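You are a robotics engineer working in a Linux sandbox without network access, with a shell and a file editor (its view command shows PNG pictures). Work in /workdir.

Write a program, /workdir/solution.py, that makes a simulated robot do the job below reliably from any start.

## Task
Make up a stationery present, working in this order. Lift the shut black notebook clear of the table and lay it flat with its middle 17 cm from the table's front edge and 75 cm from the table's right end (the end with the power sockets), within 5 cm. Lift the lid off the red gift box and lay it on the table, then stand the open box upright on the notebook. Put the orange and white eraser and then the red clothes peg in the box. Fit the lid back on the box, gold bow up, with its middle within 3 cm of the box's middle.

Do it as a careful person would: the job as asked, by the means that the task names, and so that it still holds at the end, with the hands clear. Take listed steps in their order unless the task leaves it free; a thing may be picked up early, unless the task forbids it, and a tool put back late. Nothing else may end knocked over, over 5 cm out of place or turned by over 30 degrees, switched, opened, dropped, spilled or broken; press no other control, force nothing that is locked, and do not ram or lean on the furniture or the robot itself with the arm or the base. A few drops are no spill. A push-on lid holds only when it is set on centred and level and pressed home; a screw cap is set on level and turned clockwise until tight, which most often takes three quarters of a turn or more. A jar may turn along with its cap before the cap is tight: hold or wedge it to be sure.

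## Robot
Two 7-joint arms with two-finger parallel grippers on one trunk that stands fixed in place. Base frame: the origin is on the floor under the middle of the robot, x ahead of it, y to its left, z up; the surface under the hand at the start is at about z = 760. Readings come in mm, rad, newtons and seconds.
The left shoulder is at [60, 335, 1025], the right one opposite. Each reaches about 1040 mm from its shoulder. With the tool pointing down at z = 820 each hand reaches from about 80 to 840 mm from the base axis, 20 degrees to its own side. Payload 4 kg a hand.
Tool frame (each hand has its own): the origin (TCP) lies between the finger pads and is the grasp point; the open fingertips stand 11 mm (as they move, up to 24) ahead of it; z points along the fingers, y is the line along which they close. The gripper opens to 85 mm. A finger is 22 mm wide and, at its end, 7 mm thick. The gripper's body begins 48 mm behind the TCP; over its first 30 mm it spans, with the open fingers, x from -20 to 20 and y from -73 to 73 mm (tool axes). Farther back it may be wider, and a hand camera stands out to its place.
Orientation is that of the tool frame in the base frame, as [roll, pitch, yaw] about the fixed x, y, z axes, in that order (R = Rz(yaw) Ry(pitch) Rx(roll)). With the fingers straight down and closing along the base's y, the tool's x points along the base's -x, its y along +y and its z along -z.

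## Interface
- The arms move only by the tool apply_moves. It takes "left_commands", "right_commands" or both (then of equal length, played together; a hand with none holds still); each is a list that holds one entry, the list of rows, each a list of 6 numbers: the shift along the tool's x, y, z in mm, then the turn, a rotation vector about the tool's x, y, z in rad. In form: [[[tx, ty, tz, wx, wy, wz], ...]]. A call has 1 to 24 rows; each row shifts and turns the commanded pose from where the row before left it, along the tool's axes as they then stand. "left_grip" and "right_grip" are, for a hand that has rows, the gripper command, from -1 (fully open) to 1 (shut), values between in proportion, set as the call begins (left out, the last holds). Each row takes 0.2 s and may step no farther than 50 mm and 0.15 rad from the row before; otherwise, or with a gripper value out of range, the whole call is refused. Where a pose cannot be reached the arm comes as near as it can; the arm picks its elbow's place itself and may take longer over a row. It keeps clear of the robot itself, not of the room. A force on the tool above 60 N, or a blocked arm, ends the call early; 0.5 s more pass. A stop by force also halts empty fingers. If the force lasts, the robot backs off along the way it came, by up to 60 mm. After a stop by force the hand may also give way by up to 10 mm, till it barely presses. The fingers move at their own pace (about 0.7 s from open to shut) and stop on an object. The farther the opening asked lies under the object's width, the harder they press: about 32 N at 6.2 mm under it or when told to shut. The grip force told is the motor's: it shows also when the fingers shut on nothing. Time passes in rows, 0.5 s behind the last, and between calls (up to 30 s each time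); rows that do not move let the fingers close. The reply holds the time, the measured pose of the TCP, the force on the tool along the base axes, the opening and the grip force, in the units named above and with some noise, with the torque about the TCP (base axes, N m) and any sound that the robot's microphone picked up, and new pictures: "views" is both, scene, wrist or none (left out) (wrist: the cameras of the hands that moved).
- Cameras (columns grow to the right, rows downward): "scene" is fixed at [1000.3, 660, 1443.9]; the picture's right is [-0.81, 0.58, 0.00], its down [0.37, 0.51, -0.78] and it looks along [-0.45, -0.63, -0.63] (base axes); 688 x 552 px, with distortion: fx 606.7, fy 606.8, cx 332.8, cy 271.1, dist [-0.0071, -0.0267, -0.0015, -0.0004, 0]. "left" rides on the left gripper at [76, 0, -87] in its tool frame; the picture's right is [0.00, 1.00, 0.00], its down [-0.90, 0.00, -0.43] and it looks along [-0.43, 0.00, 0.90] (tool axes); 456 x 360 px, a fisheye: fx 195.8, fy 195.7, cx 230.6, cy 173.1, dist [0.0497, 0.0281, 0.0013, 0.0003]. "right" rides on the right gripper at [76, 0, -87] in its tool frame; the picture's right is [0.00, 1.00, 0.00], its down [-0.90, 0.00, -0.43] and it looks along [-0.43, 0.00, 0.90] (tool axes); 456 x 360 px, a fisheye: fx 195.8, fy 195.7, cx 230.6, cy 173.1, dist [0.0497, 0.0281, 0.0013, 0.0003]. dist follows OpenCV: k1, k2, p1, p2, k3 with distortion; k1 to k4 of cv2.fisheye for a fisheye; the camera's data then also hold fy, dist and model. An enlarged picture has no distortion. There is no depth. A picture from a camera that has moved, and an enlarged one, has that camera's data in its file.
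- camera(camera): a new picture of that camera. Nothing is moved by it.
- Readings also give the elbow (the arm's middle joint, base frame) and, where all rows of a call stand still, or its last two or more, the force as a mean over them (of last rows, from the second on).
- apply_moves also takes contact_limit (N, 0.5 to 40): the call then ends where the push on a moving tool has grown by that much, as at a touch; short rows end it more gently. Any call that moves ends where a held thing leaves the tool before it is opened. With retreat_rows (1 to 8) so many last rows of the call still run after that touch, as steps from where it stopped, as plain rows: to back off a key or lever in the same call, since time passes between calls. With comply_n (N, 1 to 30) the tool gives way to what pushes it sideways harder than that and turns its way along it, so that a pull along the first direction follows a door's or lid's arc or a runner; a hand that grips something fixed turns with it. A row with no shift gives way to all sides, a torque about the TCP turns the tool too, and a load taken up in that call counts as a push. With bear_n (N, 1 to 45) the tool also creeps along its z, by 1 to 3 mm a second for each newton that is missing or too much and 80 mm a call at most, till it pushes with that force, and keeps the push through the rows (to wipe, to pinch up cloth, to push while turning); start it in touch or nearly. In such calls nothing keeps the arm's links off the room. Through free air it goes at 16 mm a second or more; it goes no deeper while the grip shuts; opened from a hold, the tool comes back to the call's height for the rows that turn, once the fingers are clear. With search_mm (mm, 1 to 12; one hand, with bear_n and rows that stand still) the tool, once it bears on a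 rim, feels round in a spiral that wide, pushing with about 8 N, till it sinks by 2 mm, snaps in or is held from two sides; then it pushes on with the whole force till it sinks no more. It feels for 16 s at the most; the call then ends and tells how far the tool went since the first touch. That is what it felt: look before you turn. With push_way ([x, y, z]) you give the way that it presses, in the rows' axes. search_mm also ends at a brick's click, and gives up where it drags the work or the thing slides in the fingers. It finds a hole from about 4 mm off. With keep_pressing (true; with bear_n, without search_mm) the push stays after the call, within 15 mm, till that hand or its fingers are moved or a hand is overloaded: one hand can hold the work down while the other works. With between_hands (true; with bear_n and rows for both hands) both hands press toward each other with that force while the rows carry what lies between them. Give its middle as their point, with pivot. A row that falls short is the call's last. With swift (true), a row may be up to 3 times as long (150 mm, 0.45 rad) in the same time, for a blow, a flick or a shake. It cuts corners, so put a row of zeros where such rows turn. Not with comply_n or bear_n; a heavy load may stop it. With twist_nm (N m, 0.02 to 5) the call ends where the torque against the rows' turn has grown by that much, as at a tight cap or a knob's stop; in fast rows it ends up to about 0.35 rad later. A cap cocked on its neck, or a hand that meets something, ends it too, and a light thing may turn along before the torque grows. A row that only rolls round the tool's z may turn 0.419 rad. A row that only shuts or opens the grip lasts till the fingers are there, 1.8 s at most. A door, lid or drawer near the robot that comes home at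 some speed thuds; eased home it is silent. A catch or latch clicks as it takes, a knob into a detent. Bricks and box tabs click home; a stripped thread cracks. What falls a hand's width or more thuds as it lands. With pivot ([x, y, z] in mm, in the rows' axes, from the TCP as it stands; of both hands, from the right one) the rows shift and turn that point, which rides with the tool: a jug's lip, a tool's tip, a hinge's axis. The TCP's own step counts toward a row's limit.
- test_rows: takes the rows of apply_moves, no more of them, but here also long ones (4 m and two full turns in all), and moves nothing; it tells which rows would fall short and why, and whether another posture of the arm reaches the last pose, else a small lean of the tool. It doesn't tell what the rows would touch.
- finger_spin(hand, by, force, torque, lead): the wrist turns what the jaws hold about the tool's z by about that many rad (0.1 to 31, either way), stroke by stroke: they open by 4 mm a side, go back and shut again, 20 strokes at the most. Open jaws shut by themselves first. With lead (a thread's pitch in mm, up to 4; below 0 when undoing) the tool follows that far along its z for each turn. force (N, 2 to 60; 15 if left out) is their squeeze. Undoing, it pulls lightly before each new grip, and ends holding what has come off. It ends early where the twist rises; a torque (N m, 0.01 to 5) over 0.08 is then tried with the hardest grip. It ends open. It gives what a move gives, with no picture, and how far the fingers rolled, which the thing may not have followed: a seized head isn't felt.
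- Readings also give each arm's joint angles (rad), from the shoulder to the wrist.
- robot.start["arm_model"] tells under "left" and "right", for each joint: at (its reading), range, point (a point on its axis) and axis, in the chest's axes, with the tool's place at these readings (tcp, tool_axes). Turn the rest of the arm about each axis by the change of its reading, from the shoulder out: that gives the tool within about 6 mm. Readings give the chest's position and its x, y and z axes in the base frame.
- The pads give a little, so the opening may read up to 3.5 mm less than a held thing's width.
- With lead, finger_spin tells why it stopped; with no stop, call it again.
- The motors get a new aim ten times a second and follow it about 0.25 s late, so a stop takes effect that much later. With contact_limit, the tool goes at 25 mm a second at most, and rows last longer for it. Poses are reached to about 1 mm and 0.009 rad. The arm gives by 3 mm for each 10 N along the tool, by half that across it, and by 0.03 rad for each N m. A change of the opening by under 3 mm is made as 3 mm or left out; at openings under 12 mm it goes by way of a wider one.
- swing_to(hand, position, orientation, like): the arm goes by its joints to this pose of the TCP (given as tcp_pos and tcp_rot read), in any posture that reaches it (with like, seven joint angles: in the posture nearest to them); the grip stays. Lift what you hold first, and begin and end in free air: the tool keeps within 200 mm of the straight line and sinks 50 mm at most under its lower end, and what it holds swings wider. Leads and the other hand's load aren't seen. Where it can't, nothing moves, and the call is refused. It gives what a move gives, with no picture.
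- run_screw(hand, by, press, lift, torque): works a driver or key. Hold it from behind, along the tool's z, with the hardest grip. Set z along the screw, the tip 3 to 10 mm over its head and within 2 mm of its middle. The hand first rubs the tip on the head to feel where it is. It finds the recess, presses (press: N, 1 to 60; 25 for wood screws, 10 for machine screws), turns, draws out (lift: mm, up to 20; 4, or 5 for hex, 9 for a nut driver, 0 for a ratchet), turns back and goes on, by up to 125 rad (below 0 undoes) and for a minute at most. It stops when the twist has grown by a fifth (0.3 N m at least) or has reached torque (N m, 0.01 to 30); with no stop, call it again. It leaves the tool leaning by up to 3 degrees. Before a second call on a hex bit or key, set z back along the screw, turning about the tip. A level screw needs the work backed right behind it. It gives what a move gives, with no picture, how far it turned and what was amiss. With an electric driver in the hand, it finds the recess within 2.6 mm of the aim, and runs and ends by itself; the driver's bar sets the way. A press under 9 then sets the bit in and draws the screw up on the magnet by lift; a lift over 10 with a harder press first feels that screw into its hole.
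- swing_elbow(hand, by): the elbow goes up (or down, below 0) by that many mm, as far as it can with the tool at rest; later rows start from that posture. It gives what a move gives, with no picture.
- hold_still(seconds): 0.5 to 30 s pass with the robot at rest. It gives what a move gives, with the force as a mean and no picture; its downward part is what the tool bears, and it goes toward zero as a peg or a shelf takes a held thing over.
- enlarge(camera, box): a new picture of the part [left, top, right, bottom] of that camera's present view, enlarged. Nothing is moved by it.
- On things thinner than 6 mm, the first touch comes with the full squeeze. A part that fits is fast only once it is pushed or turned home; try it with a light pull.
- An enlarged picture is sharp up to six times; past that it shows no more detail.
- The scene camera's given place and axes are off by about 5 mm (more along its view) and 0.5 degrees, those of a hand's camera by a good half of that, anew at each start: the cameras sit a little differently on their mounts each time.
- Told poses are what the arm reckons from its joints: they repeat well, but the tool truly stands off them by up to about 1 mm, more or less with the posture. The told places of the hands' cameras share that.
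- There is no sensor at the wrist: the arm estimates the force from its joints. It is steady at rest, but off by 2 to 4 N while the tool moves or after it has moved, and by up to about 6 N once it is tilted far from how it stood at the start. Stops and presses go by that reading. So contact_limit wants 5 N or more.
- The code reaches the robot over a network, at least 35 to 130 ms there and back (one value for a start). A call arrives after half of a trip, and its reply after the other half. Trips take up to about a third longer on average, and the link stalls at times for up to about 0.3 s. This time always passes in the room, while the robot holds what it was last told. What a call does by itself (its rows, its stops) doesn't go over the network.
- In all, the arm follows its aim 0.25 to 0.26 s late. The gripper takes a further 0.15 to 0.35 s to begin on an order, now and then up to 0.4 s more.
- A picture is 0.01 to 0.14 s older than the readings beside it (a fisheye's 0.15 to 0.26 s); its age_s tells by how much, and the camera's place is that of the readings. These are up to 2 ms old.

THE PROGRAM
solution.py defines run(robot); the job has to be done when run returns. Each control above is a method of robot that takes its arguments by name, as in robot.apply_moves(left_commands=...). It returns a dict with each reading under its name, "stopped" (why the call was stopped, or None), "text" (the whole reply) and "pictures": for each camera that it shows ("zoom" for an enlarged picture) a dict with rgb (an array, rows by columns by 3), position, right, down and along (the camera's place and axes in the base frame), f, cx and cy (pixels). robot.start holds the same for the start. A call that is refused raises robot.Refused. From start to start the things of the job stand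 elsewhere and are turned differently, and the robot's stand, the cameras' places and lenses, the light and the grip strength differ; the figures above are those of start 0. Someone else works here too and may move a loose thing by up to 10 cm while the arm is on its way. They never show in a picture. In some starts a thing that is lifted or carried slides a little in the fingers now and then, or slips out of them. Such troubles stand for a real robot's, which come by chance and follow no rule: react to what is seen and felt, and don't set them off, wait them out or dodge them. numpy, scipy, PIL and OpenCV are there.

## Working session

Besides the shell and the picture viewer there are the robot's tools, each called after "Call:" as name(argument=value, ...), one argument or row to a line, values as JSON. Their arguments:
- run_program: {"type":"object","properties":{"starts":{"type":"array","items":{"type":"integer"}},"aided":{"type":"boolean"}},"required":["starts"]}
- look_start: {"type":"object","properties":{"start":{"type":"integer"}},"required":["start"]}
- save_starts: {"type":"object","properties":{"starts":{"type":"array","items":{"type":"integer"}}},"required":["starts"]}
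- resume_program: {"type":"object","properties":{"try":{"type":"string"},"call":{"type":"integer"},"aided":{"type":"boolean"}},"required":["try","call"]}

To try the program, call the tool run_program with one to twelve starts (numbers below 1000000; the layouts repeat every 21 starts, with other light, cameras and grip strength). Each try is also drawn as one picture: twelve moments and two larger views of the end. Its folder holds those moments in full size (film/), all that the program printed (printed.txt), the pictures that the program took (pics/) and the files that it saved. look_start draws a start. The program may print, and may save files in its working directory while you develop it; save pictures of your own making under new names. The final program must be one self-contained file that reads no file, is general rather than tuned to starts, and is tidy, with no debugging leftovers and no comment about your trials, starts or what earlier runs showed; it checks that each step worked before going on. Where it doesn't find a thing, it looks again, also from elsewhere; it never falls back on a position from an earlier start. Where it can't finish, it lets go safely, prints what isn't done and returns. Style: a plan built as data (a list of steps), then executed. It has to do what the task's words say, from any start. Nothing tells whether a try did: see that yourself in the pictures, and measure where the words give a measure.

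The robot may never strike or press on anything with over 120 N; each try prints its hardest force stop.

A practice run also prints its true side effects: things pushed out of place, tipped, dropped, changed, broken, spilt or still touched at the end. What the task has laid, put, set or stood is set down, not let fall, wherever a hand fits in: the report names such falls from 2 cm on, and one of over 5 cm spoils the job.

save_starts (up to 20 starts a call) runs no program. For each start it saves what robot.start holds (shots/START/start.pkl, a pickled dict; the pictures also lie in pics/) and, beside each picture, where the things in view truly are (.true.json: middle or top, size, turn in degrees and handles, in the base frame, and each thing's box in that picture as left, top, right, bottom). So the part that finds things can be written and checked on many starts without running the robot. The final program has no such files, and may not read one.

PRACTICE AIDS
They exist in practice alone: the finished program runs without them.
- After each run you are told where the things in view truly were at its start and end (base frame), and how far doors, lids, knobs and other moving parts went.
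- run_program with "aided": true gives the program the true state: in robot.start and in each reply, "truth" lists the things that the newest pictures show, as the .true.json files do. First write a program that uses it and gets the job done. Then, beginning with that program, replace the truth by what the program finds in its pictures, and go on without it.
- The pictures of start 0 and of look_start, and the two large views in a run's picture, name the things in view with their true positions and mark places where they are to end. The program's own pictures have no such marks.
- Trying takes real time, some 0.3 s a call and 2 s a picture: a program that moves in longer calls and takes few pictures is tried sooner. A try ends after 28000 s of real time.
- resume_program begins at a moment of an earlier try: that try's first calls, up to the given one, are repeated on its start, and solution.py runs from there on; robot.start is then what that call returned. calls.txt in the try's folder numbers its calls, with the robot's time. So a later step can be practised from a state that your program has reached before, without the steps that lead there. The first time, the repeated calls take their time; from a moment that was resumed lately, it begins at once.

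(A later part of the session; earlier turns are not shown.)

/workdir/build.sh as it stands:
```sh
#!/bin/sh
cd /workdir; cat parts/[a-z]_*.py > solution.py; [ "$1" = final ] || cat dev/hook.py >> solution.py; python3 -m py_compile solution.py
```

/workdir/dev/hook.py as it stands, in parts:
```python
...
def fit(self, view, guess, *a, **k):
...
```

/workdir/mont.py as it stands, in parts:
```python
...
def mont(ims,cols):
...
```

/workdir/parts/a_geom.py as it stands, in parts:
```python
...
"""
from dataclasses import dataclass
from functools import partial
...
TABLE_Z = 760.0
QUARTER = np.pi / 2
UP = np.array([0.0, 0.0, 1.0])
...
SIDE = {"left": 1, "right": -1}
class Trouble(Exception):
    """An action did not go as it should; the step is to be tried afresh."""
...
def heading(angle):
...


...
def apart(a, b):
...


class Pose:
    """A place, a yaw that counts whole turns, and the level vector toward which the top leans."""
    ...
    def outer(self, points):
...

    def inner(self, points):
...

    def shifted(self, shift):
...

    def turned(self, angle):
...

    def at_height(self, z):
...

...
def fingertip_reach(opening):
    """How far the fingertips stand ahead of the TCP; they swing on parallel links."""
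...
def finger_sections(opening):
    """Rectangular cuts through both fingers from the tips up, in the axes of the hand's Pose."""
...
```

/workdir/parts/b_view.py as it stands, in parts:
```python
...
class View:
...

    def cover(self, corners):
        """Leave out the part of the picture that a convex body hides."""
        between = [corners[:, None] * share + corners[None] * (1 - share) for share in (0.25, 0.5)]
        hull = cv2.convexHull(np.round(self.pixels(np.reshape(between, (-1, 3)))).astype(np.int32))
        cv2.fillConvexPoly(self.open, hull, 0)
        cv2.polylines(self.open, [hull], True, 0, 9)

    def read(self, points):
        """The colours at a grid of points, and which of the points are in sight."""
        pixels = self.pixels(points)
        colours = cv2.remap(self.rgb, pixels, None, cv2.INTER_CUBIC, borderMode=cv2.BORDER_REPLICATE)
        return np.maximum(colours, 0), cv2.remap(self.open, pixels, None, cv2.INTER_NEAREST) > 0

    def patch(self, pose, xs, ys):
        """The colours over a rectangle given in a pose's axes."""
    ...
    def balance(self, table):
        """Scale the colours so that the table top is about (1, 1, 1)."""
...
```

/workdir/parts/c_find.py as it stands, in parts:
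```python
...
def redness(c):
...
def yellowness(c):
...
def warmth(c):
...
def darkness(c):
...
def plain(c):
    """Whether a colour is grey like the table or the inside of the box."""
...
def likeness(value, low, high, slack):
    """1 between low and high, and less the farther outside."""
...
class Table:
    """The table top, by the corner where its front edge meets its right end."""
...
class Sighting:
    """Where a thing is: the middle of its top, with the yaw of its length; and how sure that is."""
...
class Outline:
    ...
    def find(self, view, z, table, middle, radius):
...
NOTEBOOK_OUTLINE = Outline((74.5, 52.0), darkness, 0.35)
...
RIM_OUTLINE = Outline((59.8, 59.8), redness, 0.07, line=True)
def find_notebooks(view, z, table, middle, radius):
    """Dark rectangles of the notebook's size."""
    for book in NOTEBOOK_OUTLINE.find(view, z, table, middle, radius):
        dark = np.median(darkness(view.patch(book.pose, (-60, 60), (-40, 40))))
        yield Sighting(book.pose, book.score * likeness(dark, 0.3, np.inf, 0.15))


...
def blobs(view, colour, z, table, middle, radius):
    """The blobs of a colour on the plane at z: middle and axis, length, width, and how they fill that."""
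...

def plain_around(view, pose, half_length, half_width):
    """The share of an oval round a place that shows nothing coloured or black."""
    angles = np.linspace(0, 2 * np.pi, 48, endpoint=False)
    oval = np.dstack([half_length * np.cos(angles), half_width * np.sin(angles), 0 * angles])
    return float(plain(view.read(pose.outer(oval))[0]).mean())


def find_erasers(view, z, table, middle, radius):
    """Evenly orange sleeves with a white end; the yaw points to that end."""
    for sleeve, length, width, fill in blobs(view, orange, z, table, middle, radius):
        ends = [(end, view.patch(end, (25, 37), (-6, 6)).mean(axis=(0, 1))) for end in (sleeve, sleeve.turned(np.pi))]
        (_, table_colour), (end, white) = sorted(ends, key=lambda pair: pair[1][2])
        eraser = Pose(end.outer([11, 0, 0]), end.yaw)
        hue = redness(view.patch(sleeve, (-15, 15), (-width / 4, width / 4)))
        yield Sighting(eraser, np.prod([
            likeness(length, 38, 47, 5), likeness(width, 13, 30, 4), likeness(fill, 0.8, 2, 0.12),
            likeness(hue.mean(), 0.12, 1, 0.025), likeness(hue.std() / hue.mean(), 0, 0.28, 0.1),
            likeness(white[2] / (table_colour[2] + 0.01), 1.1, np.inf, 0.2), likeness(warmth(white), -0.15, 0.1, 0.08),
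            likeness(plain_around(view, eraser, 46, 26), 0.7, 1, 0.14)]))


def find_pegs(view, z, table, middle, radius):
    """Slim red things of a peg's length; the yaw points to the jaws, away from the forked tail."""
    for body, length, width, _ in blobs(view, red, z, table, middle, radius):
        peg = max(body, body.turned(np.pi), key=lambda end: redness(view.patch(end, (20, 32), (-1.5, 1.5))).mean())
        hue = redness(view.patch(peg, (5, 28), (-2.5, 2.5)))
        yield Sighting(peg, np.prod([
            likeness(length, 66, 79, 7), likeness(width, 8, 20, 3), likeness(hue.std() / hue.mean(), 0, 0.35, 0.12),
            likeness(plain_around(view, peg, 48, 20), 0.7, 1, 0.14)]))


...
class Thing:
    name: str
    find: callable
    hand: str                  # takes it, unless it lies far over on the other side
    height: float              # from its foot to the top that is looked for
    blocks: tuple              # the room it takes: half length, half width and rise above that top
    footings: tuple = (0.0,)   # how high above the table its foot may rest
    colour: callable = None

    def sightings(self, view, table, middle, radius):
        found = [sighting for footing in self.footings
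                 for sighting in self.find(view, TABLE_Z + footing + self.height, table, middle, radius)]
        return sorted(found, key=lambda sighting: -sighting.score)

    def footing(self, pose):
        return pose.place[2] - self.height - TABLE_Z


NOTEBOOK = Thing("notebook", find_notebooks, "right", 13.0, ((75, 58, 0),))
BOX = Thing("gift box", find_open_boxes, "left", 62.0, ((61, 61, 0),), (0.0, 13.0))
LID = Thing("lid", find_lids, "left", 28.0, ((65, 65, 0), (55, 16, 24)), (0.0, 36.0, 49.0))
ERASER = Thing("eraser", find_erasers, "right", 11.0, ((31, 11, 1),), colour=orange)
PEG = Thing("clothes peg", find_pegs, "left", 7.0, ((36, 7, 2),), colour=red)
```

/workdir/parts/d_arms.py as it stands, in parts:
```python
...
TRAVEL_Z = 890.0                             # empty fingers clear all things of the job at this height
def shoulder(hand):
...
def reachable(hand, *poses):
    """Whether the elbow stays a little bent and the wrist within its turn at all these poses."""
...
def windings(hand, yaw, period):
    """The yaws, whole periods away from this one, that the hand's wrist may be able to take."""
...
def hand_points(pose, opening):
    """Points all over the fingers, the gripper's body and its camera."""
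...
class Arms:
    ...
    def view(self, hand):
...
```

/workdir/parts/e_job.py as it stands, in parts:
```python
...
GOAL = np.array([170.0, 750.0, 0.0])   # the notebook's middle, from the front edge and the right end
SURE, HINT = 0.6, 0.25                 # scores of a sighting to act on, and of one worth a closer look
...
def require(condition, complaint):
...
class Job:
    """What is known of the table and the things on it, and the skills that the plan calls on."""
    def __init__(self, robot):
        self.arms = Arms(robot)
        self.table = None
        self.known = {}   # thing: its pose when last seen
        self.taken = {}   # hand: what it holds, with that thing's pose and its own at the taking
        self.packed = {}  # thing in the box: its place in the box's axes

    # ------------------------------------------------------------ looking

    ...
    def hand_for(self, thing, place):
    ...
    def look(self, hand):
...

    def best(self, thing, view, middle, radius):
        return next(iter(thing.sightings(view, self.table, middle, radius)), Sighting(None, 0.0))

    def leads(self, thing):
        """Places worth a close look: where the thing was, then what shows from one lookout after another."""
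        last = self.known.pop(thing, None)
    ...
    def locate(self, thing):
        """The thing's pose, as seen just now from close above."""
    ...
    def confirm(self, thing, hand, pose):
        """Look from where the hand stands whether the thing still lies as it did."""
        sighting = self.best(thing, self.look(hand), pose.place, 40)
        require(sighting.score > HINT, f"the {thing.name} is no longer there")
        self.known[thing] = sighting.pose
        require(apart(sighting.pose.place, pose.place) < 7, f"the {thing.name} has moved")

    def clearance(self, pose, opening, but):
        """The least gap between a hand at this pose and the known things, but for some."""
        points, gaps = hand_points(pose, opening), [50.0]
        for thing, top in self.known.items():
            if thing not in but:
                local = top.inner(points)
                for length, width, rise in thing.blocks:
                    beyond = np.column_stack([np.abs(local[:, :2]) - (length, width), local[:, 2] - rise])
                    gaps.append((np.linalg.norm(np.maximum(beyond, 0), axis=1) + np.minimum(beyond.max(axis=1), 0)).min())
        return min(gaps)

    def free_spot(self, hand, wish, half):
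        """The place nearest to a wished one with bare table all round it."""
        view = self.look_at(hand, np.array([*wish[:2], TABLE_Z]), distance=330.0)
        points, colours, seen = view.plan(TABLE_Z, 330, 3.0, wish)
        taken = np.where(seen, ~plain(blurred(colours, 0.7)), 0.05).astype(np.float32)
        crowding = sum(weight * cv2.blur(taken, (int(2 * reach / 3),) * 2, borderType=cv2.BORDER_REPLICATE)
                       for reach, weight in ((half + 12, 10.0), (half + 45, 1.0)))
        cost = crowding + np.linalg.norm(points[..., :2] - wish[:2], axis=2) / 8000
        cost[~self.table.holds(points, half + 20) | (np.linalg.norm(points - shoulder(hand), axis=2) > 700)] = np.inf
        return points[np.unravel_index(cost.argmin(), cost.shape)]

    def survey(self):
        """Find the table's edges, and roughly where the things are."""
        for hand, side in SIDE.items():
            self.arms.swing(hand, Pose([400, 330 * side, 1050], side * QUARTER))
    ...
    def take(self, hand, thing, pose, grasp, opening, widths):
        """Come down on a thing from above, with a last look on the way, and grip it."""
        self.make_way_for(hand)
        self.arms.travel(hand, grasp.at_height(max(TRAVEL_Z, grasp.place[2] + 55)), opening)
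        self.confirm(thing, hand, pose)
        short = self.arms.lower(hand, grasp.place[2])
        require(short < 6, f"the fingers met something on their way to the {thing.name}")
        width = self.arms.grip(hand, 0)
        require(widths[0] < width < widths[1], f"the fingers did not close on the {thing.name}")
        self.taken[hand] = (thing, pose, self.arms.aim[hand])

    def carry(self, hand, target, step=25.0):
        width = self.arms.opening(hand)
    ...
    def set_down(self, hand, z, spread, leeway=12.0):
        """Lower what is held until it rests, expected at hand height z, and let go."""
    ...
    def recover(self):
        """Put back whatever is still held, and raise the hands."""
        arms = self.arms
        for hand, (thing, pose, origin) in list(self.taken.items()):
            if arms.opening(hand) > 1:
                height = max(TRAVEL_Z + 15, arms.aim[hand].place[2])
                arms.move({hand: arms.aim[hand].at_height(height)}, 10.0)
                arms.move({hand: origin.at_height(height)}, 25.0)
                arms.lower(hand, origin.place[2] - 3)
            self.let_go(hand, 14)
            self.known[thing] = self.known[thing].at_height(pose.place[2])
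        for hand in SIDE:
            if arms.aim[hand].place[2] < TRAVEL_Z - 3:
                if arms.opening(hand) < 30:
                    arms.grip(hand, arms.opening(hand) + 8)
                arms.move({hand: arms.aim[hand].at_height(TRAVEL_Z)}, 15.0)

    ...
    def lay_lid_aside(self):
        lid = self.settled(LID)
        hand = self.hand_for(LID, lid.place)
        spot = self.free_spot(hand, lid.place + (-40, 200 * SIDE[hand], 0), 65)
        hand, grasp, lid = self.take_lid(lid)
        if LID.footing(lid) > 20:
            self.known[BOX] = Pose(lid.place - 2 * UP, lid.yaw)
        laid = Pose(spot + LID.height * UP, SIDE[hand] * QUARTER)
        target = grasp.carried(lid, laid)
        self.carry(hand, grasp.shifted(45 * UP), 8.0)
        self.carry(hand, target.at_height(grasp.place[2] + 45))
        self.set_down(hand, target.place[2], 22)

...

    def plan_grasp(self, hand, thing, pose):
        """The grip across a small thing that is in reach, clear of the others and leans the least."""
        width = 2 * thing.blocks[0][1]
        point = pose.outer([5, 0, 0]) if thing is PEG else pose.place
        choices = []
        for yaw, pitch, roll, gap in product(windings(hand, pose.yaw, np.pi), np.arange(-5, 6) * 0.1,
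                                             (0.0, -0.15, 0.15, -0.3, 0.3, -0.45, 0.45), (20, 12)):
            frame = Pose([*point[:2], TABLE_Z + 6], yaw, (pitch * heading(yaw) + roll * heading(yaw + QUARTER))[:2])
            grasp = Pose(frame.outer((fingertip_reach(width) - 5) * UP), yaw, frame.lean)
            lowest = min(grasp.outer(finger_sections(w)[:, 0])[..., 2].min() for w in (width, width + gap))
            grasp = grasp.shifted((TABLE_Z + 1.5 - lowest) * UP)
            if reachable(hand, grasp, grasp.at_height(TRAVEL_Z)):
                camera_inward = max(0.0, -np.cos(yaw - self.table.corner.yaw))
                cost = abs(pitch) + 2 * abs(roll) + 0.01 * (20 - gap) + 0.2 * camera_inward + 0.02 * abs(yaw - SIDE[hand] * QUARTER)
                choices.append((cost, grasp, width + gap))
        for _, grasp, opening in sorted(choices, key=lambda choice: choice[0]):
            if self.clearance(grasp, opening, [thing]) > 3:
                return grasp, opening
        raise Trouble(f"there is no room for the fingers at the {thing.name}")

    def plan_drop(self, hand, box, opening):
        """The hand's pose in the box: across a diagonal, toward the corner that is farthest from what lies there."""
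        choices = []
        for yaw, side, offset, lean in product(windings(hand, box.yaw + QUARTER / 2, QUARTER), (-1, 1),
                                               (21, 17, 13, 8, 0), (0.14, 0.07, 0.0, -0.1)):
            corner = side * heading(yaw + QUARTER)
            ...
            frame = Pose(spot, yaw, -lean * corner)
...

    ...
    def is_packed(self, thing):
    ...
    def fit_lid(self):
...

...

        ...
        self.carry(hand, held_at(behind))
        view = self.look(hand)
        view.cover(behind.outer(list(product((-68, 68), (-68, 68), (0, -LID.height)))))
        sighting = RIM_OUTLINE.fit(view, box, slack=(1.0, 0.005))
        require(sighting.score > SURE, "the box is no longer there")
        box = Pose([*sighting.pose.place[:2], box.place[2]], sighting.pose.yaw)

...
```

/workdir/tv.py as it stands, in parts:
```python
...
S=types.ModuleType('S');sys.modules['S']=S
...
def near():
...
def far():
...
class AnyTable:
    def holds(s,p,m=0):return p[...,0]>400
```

```bash
cd /workdir && python3 - <<'EOF'
import re
def sub(path, old, new):
    s=open(path).read()
    assert s.count(old)==1, (path, s.count(old), old[:60])
    open(path,'w').write(s.replace(old,new))
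F='parts/c_find.py'
sub(F,'''    """Dark rectangles of the notebook's size."""
    for book in NOTEBOOK_OUTLINE.find(view, z, table, middle, radius):
        dark = np.median(darkness(view.patch(book.pose, (-60, 60), (-40, 40))))
        yield Sighting(book.pose, book.score * likeness(dark, 0.3, np.inf, 0.15))
''','''    """Dark, colourless rectangles of the notebook's size."""
    for book in NOTEBOOK_OUTLINE.find(view, z, table, middle, radius):
        cover = view.patch(book.pose, (-60, 60), (-40, 40))
        tint = np.median(np.hypot(redness(cover), yellowness(cover)))
        yield Sighting(book.pose, book.score * likeness(np.median(darkness(cover)), 0.22, np.inf, 0.1)
                       * likeness(tint, 0, 0.09, 0.03))
''')
sub(F,'''    """Evenly orange sleeves with a white end; the yaw points to that end."""
    for sleeve, length, width, fill in blobs(view, orange, z, table, middle, radius):
        ends = [(end, view.patch(end, (25, 37), (-6, 6)).mean(axis=(0, 1))) for end in (sleeve, sleeve.turned(np.pi))]
        (_, table_colour), (end, white) = sorted(ends, key=lambda pair: pair[1][2])
        eraser = Pose(end.outer([11, 0, 0]), end.yaw)
        hue = redness(view.patch(sleeve, (-15, 15), (-width / 4, width / 4)))
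        yield Sighting(eraser, np.prod([
            likeness(length, 38, 47, 5), likeness(width, 13, 30, 4), likeness(fill, 0.8, 2, 0.12),
            likeness(hue.mean(), 0.12, 1, 0.025), likeness(hue.std() / hue.mean(), 0, 0.28, 0.1),
            likeness(white[2] / (table_colour[2] + 0.01), 1.1, np.inf, 0.2), likeness(warmth(white), -0.15, 0.1, 0.08),
            likeness(plain_around(view, eraser, 46, 26), 0.7, 1, 0.14)]))
''','''    """Evenly orange sleeves with a white end; the pose is the sleeve's, and its yaw points to that end."""
    def whiteness(end):
        around = [view.patch(end, xs, ys)[..., 2].mean()
                  for xs, ys in (((25, 37), (17, 22)), ((25, 37), (-22, -17)), ((47, 52), (-6, 6)))]
        return view.patch(end, (25, 37), (-6, 6))[..., 2].mean() / (np.median(around) + 0.01)

    for sleeve, length, width, fill in blobs(view, orange, z, table, middle, radius):
        eraser = max(sleeve, sleeve.turned(np.pi), key=whiteness)
        hue = redness(view.patch(eraser, (-15, 15), (-width / 4, width / 4)))
        yield Sighting(eraser, np.prod([
            likeness(length, 38, 47, 5), likeness(width, 11, 30, 4), likeness(fill, 0.8, 2, 0.12),
            likeness(hue.mean(), 0.12, 1, 0.025), likeness(hue.std() / hue.mean(), 0, 0.28, 0.1),
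            likeness(whiteness(eraser), 1.08, np.inf, 0.2),
            likeness(warmth(view.patch(eraser, (25, 37), (-6, 6))).mean(), -0.15, 0.1, 0.08),
            likeness(plain_around(view, Pose(eraser.outer([11, 0, 0]), eraser.yaw), 46, 26), 0.65, 1, 0.15)]))
''')
sub(F,"likeness(plain_around(view, peg, 48, 20), 0.7, 1, 0.14)","likeness(plain_around(view, peg, 48, 20), 0.65, 1, 0.15)")
sub(F,"# the room it takes: half length, half width and rise above that top","# the room it takes: from and to along its yaw, half width, rise above that top")
sub(F,'''NOTEBOOK = Thing("notebook", find_notebooks, "right", 13.0, ((75, 58, 0),))
BOX = Thing("gift box", find_open_boxes, "left", 62.0, ((61, 61, 0),), (0.0, 13.0))
LID = Thing("lid", find_lids, "left", 28.0, ((65, 65, 0), (55, 16, 24)), (0.0, 36.0, 49.0))
ERASER = Thing("eraser", find_erasers, "right", 11.0, ((31, 11, 1),), colour=orange)
PEG = Thing("clothes peg", find_pegs, "left", 7.0, ((36, 7, 2),), colour=red)''','''NOTEBOOK = Thing("notebook", find_notebooks, "right", 13.0, ((-75, 75, 58, 0),))
BOX = Thing("gift box", find_open_boxes, "left", 62.0, ((-61, 61, 61, 0),), (0.0, 13.0))
LID = Thing("lid", find_lids, "left", 28.0, ((-65, 65, 65, 0), (-55, 55, 16, 24)), (0.0, 36.0, 49.0))
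ERASER = Thing("eraser", find_erasers, "right", 11.0, ((-20, 42, 11, 1),), colour=orange)
PEG = Thing("clothes peg", find_pegs, "left", 7.0, ((-36, 36, 7, 2),), colour=red)''')
sub(F,'''        return pose.place[2] - self.height - TABLE_Z
''','''        return pose.place[2] - self.height - TABLE_Z

    def gaps(self, pose, points):
        """How far these points are from the thing at this pose; below zero inside it."""
        local, gaps = pose.inner(points), []
        for back, front, half, rise in self.blocks:
            beyond = np.stack([np.maximum(back - local[..., 0], local[..., 0] - front),
                               np.abs(local[..., 1]) - half, local[..., 2] - rise])
            gaps.append(np.linalg.norm(np.maximum(beyond, 0), axis=0) + np.minimum(beyond.max(axis=0), 0))
        return np.min(gaps, axis=0)
''')
J='parts/e_job.py'
sub(J,'''        sighting = self.best(thing, self.look(hand), pose.place, 40)
        require(sighting.score > HINT, f"the {thing.name} is no longer there")
        self.known[thing] = sighting.pose
        require(apart(sighting.pose.place, pose.place) < 7, f"the {thing.name} has moved")
''','''        sighting = self.best(thing, self.look(hand), pose.place, 110)
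        if sighting.score > SURE and apart(sighting.pose.place, pose.place) > 7:
            self.known[thing] = sighting.pose
            raise Trouble(f"the {thing.name} has moved")
''')
sub(J,'''        points, gaps = hand_points(pose, opening), [50.0]
        for thing, top in self.known.items():
            if thing not in but:
                local = top.inner(points)
                for length, width, rise in thing.blocks:
                    beyond = np.column_stack([np.abs(local[:, :2]) - (length, width), local[:, 2] - rise])
                    gaps.append((np.linalg.norm(np.maximum(beyond, 0), axis=1) + np.minimum(beyond.max(axis=1), 0)).min())
        return min(gaps)

    def free_spot(self, hand, wish, half):
        """The place nearest to a wished one with bare table all round it."""
''','''        points = hand_points(pose, opening)
        return min((thing.gaps(top, points).min() for thing, top in self.known.items() if thing not in but), default=np.inf)

    def free_spot(self, hand, thing, wish, half):
        """The place for a thing that is nearest to a wished one and has bare table all round it."""
''')
sub(J,'''        cost[~self.table.holds(points, half + 20) | (np.linalg.norm(points - shoulder(hand), axis=2) > 700)] = np.inf
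''','''        cost[~self.table.holds(points, half + 20) | (np.linalg.norm(points - shoulder(hand), axis=2) > 700)] = np.inf
        cost[np.linalg.norm(points - self.table.corner.outer(GOAL), axis=2) < half + 130] = np.inf
        for other, top in self.known.items():
            if other is not thing:
                cost[other.gaps(top, points) < half + 35] = np.inf
''')
sub(J,"self.free_spot(hand, lid.place + (-40, 200 * SIDE[hand], 0), 65)","self.free_spot(hand, LID, lid.place + (-40, 200 * SIDE[hand], 0), 65)")
s=open(J).read()
a=s.index("    def plan_grasp(self");b=s.index("    def plan_drop(self")
s=s[:a]+'''    def plan_grasp(self, hand, thing, pose, skews):
        """The plainest grip on a small thing that is in reach and clear of the others, with its opening.

        skews are the angles by which the hand may be turned from square across the thing.
        """
        back, front, half, _ = thing.blocks[0]
        body = pose.outer(list(product(np.linspace(back, front, 25), np.linspace(-half, half, 7), [0])))
        ways = [(abs(pitch) + 2 * abs(roll) + abs(np.sin(2 * skew)) + abs(along) / 40 + (20 - gap) / 100
                 + 0.2 * max(0.0, -np.cos(yaw - self.table.corner.yaw)) + 0.02 * abs(yaw - SIDE[hand] * QUARTER),
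                 yaw, along, pitch, roll, gap)
                for skew in skews for yaw, along, pitch, roll, gap in product(
                    windings(hand, pose.yaw + skew, np.pi), (0, -14, 14) if abs(skew) < 0.5 else (0,),
                    np.arange(-5, 6) * 0.1, (0.0, -0.15, 0.15), (20, 11))]
        for _, yaw, along, pitch, roll, gap in sorted(ways):
            frame = Pose(pose.outer([(back + front) / 2 + 4 + along, 0, 0]), yaw)
            local = frame.inner(body)
            between = local[np.abs(local[:, 0]) < 14, 1]
            width, opening = np.ptp(between), min(np.ptp(between) + gap, 85.0)
            frame = Pose(frame.outer([0, between.min() + width / 2, 0]), yaw,
                         pitch * heading(yaw) + roll * heading(yaw + QUARTER))
            grasp = Pose(frame.outer((fingertip_reach(width) - 4) * UP), yaw, frame.lean)
            lowest = min(grasp.outer(finger_sections(w)[:, 0])[..., 2].min() for w in (width, opening))
            grasp = grasp.shifted((TABLE_Z + 1.5 - lowest) * UP)
            if (abs(roll) * width < 4.5 and reachable(hand, grasp, grasp.at_height(TRAVEL_Z))
                    and self.clearance(grasp, opening, [thing]) > 2.5):
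                return grasp, opening
        return None

    def shift_aside(self, thing, pose):
        """Take a small thing in whatever way it can be got at, and lay it in the open."""
        hand = self.hand_for(thing, pose.place)
        way = self.plan_grasp(hand, thing, pose, np.linspace(-QUARTER, QUARTER, 13)[1:])
        require(way, f"there is no room for the fingers at the {thing.name}")
        grasp, opening = way
        spot = self.free_spot(hand, thing, pose.place + (0, 60 * SIDE[hand], 0), 45)
        self.take(hand, thing, pose, grasp, opening, (5, 78))
        target = Pose([*spot[:2], grasp.place[2]], grasp.yaw, grasp.lean)
        self.carry(hand, grasp.at_height(TRAVEL_Z), 15.0)
        self.carry(hand, target.at_height(TRAVEL_Z))
        self.set_down(hand, target.place[2], 12)

'''+s[b:]
open(J,'w').write(s)
sub(J,'''        arms = self.arms
        pose = self.locate(thing)
        hand = self.hand_for(thing, pose.place)
        grasp, opening = self.plan_grasp(hand, thing, pose)
        self.take(hand, thing, pose, grasp, opening, (5, 27))
''','''        arms = self.arms
        if thing in self.lifted and self.is_packed(thing):
            return
        for _ in range(3):
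            pose = self.locate(thing)
            hand = self.hand_for(thing, pose.place)
            way = self.plan_grasp(hand, thing, pose, (0.0, -0.25, 0.25))
            if way:
                break
            self.shift_aside(thing, pose)
        require(way, f"the {thing.name} cannot be gripped across")
        grasp, opening = way
        self.take(hand, thing, pose, grasp, opening, (5, 29))
''')
sub(J,'''        self.packed = {}  # thing in the box: its place in the box's axes
''','''        self.packed = {}  # thing in the box: its place in the box's axes
        self.lifted = set()
''')
sub(J,'''        self.taken[hand] = (thing, pose, self.arms.aim[hand])
''','''        self.taken[hand] = (thing, pose, self.arms.aim[hand])
        self.lifted.add(thing)
''')
EOF
cat > t7.py <<'EOF'
from tv import *
import time,collections
class R: start={}
j=S.Job.__new__(S.Job)
rng=np.random.default_rng(0);C=collections.Counter()
for i in range(300):
    front=rng.choice([315,365,415]);end=rng.choice([-820,-870,-920])
    j.table=S.Table(S.Pose([front,end,760]));g=j.table.corner.outer(S.GOAL)
    j.known={S.NOTEBOOK:S.Pose(g+[0,0,13],np.pi/2),S.BOX:S.Pose(g+[0,0,75],0)}
    th=[S.ERASER,S.PEG][i%2]
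    while 1:
        p=S.Pose(g+[*rng.uniform(-130,130,2),th.height],rng.uniform(-3.14,3.14));b,f,h,_=th.blocks[0]
        pts=p.outer([(x,y,0) for x in np.linspace(b,f,9) for y in(-h,h)])
        gap=min(t.gaps(q,pts).min() for t,q in j.known.items())
        if 0<gap<25:break
    hand=j.hand_for(th,p.place);t0=time.time()
    w=j.plan_grasp(hand,th,p,(0,-.25,.25));k='direct'
    if not w: w=j.plan_grasp(hand,th,p,np.linspace(-np.pi/2,np.pi/2,13)[1:]);k='aside' if w else 'none'
    C[th.name,k]+=1
    if k=='none':print(th.name,hand,np.round(p.place-g),round(np.degrees(p.yaw)),'gap %.0f'%gap,front,'%.1fs'%(time.time()-t0))
print(C)
EOF
time python3 t7.py; python3 t2.py | tail -40
```

```text
clothes peg left [ 74. -22.   7.] 84 gap 3 365 1.0s
clothes peg left [98. 26.  7.] 104 gap 21 415 1.1s
clothes peg left [93. -9.  7.] 119 gap 9 415 1.1s
clothes peg left [94.  9.  7.] -44 gap 2 415 1.2s
clothes peg left [ 26. -92.   7.] -161 gap 0 415 1.2s
clothes peg left [ 81. -94.   7.] -151 gap 21 415 0.9s
clothes peg left [81. 21.  7.] -107 gap 2 365 1.2s
clothes peg left [  50. -106.    7.] -3 gap 22 415 1.1s
clothes peg left [ 91. -18.   7.] 49 gap 1 365 1.0s
clothes peg left [-39. -89.   7.] -12 gap 4 365 1.5s
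clothes peg left [109. -57.   7.] -152 gap 14 415 0.9s
clothes peg left [ 33. -84.   7.] 8 gap 0 415 1.2s
clothes peg left [ 61. -97.   7.] 160 gap 3 415 1.1s
clothes peg left [ 83. -66.   7.] 37 gap 1 365 1.1s
clothes peg left [ 82. -53.   7.] -123 gap 4 415 0.8s
clothes peg left [ 92. -43.   7.] 110 gap 12 315 1.0s
clothes peg left [  7. -94.   7.] 166 gap 4 415 1.3s
clothes peg left [ 87. -23.   7.] 65 gap 4 365 0.9s
Counter({('eraser', 'direct'): 137, ('clothes peg', 'direct'): 122, ('clothes peg', 'none'): 18, ('eraser', 'aside'): 13, ('clothes peg', 'aside'): 10})
  false 7 sL eraser 0.44 [-124.  637.]
7 er eraser 1.00 [-5. 13.  0.] -1
7 peg clothes peg 1.00 [-0.8 -1.6  0. ] -0
15 er eraser 1.00 [-4.4  8.8  0. ] -1
  false 15 er eraser 0.30 [  34. -258.]
15 peg clothes peg 1.00 [-3.2 -2.6  0. ] 0
  false 15 cal eraser 0.42 [110. -71.]
15 heldbox clothes peg 1.00 [ 0.  -1.5  0. ] -179
15 lidtable clothes peg 1.00 [1.  0.2 0. ] -180
  false 28 sL eraser 0.21 [-127.  636.]
28 er eraser 1.00 [-3.1  8.1  0. ] -1
28 peg clothes peg 1.00 [-2.6 -2.8  0. ] -0
  false 28 cal eraser 0.13 [102. -67.]
  false 34 nb eraser 0.15 [  39. -256.]
34 er eraser 1.00 [-1.1 -8.4  0. ] -1
  false 34 er eraser 0.84 [  27. -263.]
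  false 34 er clothes peg 0.31 [  55. -104.]
34 peg clothes peg 1.00 [4.7 2.1 0. ] -0
  false 34 cal eraser 0.60 [115. -79.]
  false 6 left eraser 0.29 [-132.  638.]
  false 7 left eraser 0.40 [-130.  638.]
  false 9 left eraser 0.15 [-128.  640.]
11 right eraser 0.99 [-12.3 -10.    0. ] -13
  false 11 right eraser 0.10 [-84. 215.]
  false 11 right clothes peg 0.29 [-223.  191.]
  false 15 left eraser 0.16 [-188. -200.]
  false 22 right clothes peg 0.12 [-221.  193.]
  false 25 left eraser 0.35 [-125.  630.]
  false 27 left eraser 0.10 [-119.  646.]
  false 28 left eraser 0.28 [-130.  632.]
  false 35 left eraser 0.12 [   5. -130.]
  false 38 left clothes peg 0.76 [-205.   74.]
eraser 27 [np.float64(0.62), np.float64(0.87), np.float64(0.9), np.float64(0.93), np.float64(0.94), np.float64(0.94), np.float64(0.96), np.float64(0.96), np.float64(0.98), np.float64(0.99), np.float64(0.99), np.float64(0.99), np.float64(1.0), np.float64(1.0), np.float64(1.0)]
clothes peg 53 [np.float64(0.99), np.float64(1.0), np.float64(1.0), np.float64(1.0), np.float64(1.0), np.float64(1.0), np.float64(1.0), np.float64(1.0), np.float64(1.0), np.float64(1.0), np.float64(1.0), np.float64(1.0), np.float64(1.0), np.float64(1.0), np.float64(1.0)]
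real	0m47.455s
user	0m47.270s
sys	0m0.047s
```

```bash
cd /workdir && cat > t8.py <<'EOF'
from tv import *
import itertools
def TB(tb): return S.Table(S.Pose([tb['centre'][0]-430,tb['centre'][1]-820,760]))
ims=[]
for s,tag,v,T,P,tb in itertools.chain(near(),far()):
    v.balance(TB(tb))
    for n,f,z in(('eraser',S.find_erasers,771),('clothes peg',S.find_pegs,767)):
        if n not in T:continue
        c=np.array([*T[n]['centre'][:2],z])
        A=sorted(f(v,z,TB(tb),v.origin,350),key=lambda a:-a.score)
        bad=[a for a in A if S.apart(a.pose.place,c)>30 and a.score>.4][:1]+[a for a in A if S.apart(a.pose.place,c)<30 and tag=='er' and n=='eraser'][:1]
        for a in bad:
            x,y=np.meshgrid(np.arange(-70,70,.5),np.arange(50,-50,-.5));im=np.clip(v.read(a.pose.outer(np.dstack([x,y,0*x])))[0]*150,0,255).astype(np.uint8)[:,:,::-1].copy()
            cv2.putText(im,f'{s} {tag} {n} {a.score:.2f}',(3,14),0,.5,(0,255,255),1);ims.append(im)
cv2.imwrite('v/a.png',mont(ims,4))
EOF
python3 t8.py
```

```text
(no output)
```

View /workdir/v/a.png

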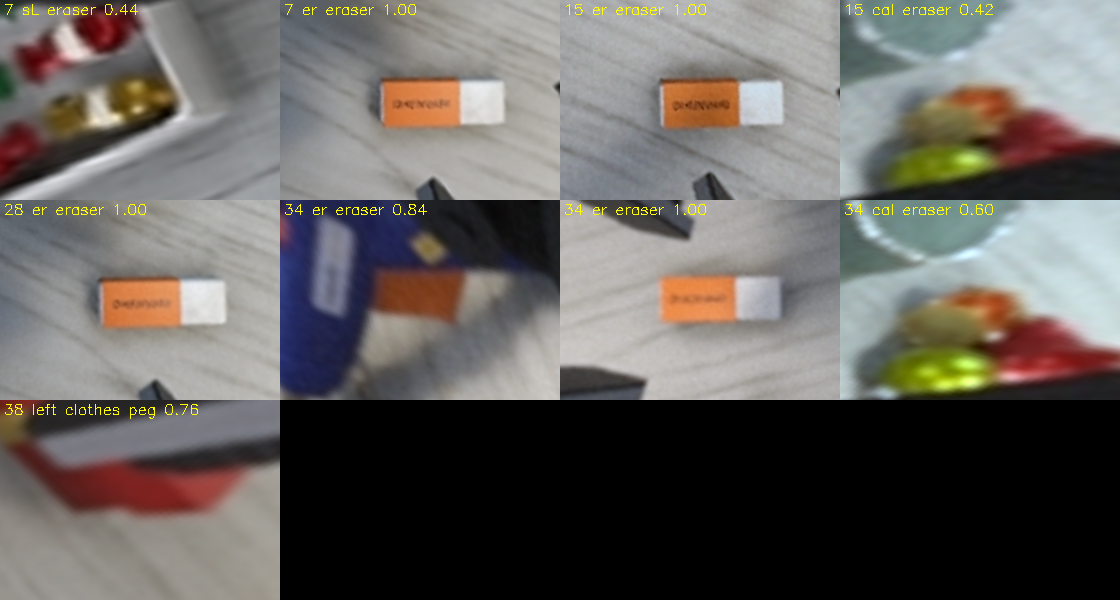

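```bash
cd /workdir && cat > ed.py <<'EOF'
def sub(path, old, new):
    s=open(path).read()
    assert s.count(old)==1, (path, s.count(old), old[:60])
    open(path,'w').write(s.replace(old,new))
def between(path, a, b, new):
    s=open(path).read();i=s.index(a);j=s.index(b,i)
    open(path,'w').write(s[:i]+new+s[j:])
A,B,F,D,J=['parts/'+n+'.py' for n in('a_geom','b_view','c_find','d_arms','e_job')]
EOF
python3 - <<'EOF'
from ed import *
between(F,"def plain_around(","def find_erasers(",'''def around(view, pose, half_length, half_width):
    """The colours in sight on an oval round a place."""
    angles = np.linspace(0, 2 * np.pi, 48, endpoint=False)
    colours, seen = view.read(pose.outer(np.dstack([half_length * np.cos(angles), half_width * np.sin(angles), 0 * angles])))
    return colours[seen] if seen.any() else colours[0]


''')
sub(F,'''        around = [view.patch(end, xs, ys)[..., 2].mean()
''','''        beside = [view.patch(end, xs, ys)[..., 2].mean()
''')
sub(F,"(np.median(around) + 0.01)","(np.median(beside) + 0.01)")
sub(F,'''        hue = redness(view.patch(eraser, (-15, 15), (-width / 4, width / 4)))
''','''        hue = redness(view.patch(eraser, (-15, 15), (-width / 4, width / 4)))
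        ground = around(view, Pose(eraser.outer([11, 0, 0]), eraser.yaw), 46, 26)
''')
sub(F,"            likeness(plain_around(view, Pose(eraser.outer([11, 0, 0]), eraser.yaw), 46, 26), 0.65, 1, 0.15)]))",
"            likeness(plain(ground).mean(), 0.68, 1, 0.15), likeness((warmth(ground) < -0.2).mean(), 0, 0.05, 0.1)]))")
sub(F,"likeness(plain_around(view, peg, 48, 20), 0.65, 1, 0.15)","likeness(plain(around(view, peg, 48, 20)).mean(), 0.68, 1, 0.15)")
sub(F,'''    def gaps(self, pose, points):''','''    def corners(self, pose):
        back, front, half, rise = self.blocks[0]
        return pose.outer(list(product((back, front), (-half, half), (rise, -self.height))))

    def gaps(self, pose, points):''')
sub(J,'''    def best(self, thing, view, middle, radius):
''','''    def best(self, thing, view, middle, radius):
        """The likeliest sighting. For a thing that is told by its colour, the red box and lid are left out."""
        if thing.colour:
            view = view.without(other.corners(self.known[other]) for other in (BOX, LID) if other in self.known)
''')
sub(B,'''    def read(self, points):''','''    def without(self, bodies):
        view = copy(self)
        view.open = self.open.copy()
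        for corners in bodies:
            view.cover(corners, margin=2)
        return view

    def read(self, points):''')
sub(B,"def cover(self, corners):","def cover(self, corners, margin=4):")
sub(B,"True, 0, 9)","True, 0, 2 * margin + 1)")
sub(A,"from dataclasses import","from copy import copy\nfrom dataclasses import")
sub(J,'''        view = self.look(hand)
        view.cover(behind.outer(list(product((-68, 68), (-68, 68), (0, -LID.height)))))
        sighting = RIM_OUTLINE.fit(view, box, slack=(1.0, 0.005))
''','''        view = self.look(hand)
        view.cover(LID.corners(behind), margin=8)
        sighting = RIM_OUTLINE.fit(view, box, slack=(1.0, 0.005))
''')
between(J,"    def plan_grasp(","        for _, yaw, along",'''    def plan_grasp(self, thing, pose, skews):
        """The plainest grip on a small thing that is in reach and clear of the others: hand, pose and opening.

        skews are the angles by which the hand may be turned from square across the thing.
        """
        back, front, half, _ = thing.blocks[0]
        body = pose.outer(list(product(np.linspace(back, front, 25), np.linspace(-half, half, 7), [0])))
        ways = [(abs(pitch) + 2 * abs(roll) + abs(np.sin(2 * skew)) + abs(along) / 40 + (20 - gap) / 100
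                 + 0.2 * max(0.0, -np.cos(yaw - self.table.corner.yaw)) + 0.02 * abs(yaw - SIDE[hand] * QUARTER)
                 + 0.5 * (hand != self.hand_for(thing, pose.place)), hand, yaw, along, pitch, roll, gap)
                for hand, skew in product(SIDE, skews) for yaw, along, pitch, roll, gap in product(
                    windings(hand, pose.yaw + skew, np.pi), (0, -14, 14) if abs(skew) < 0.5 else (0,),
                    np.arange(-5, 6) * 0.1, (0.0, -0.15, 0.15), (20, 11))]
''')
sub(J,"        for _, yaw, along, pitch, roll, gap in sorted(ways):","        for _, hand, yaw, along, pitch, roll, gap in sorted(ways):")
sub(J,"                return grasp, opening\n","                return hand, grasp, opening\n")
sub(J,'''        hand = self.hand_for(thing, pose.place)
        way = self.plan_grasp(hand, thing, pose, np.linspace(-QUARTER, QUARTER, 13)[1:])
        require(way, f"there is no room for the fingers at the {thing.name}")
        grasp, opening = way
''','''        way = self.plan_grasp(thing, pose, np.linspace(-QUARTER, QUARTER, 13)[1:])
        require(way, f"there is no room for the fingers at the {thing.name}")
        hand, grasp, opening = way
''')
sub(J,'''            hand = self.hand_for(thing, pose.place)
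            way = self.plan_grasp(hand, thing, pose, (0.0, -0.25, 0.25))
''','''            way = self.plan_grasp(thing, pose, (0.0, -0.25, 0.25))
''')
sub(J,'''        grasp, opening = way
        self.take(hand, thing, pose, grasp, opening, (5, 29))''','''        hand, grasp, opening = way
        self.take(hand, thing, pose, grasp, opening, (5, 29))''')
EOF
sed -i 's/j.plan_grasp(hand,th/j.plan_grasp(th/g' t7.py; python3 t7.py; python3 t2.py | grep -v ' 0.[012][0-9] ' | cut -c1-150; ./build.sh
```

```text
clothes peg left [ 74. -22.   7.] 84 gap 3 365 2.5s
Counter({('eraser', 'direct'): 138, ('clothes peg', 'direct'): 132, ('clothes peg', 'aside'): 17, ('eraser', 'aside'): 12, ('clothes peg', 'none'): 1})
  false 7 sL eraser 0.44 [-124.  637.]
7 er eraser 1.00 [-5. 13.  0.] -1
7 peg clothes peg 1.00 [-0.8 -1.6  0. ] -0
15 er eraser 1.00 [-4.4  8.8  0. ] -1
15 peg clothes peg 1.00 [-3.2 -2.6  0. ] 0
  false 15 cal eraser 0.42 [110. -71.]
15 heldbox clothes peg 1.00 [ 0.  -1.5  0. ] -179
15 lidtable clothes peg 1.00 [1.  0.2 0. ] -180
28 er eraser 1.00 [-3.1  8.1  0. ] -1
28 peg clothes peg 1.00 [-2.6 -2.8  0. ] -0
34 er eraser 1.00 [-1.1 -8.4  0. ] -1
  false 34 er clothes peg 0.31 [  55. -104.]
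34 peg clothes peg 1.00 [4.7 2.1 0. ] -0
  false 34 cal eraser 0.71 [115. -79.]
  false 7 left eraser 0.40 [-130.  638.]
11 right eraser 0.99 [-12.3 -10.    0. ] -13
  false 25 left eraser 0.35 [-125.  630.]
  false 38 left clothes peg 0.99 [-205.   74.]
eraser 27 [np.float64(0.62), np.float64(0.87), np.float64(0.9), np.float64(0.93), np.float64(0.94), np.float64(0.94), np.float64(0.96), np.float64(0.9
clothes peg 53 [np.float64(0.99), np.float64(1.0), np.float64(1.0), np.float64(1.0), np.float64(1.0), np.float64(1.0), np.float64(1.0), np.float64(1.0
```

```bash
cd /workdir && python3 - <<'EOF'
from ed import *
sub(F,'''    def corners(self, pose):
        back, front, half, rise = self.blocks[0]
        return pose.outer(list(product((back, front), (-half, half), (rise, -self.height))))
''','''    def corners(self, pose, depth):
        """The corners of the thing's main block, from its top down to that depth."""
        back, front, half, rise = self.blocks[0]
        return pose.outer(list(product((back, front), (-half, half), (rise, -depth))))
''')
sub(J,'''            view = view.without(other.corners(self.known[other]) for other in (BOX, LID) if other in self.known)
''','''            view = view.without(other.corners(top, top.place[2] - TABLE_Z)
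                                for other, top in self.known.items() if other in (BOX, LID))
''')
sub(J,"view.cover(LID.corners(behind), margin=8)","view.cover(LID.corners(behind, LID.height), margin=8)")
EOF
./build.sh && grep -c "def shift_aside\|def without\|def around" solution.py
```

```text
3
```

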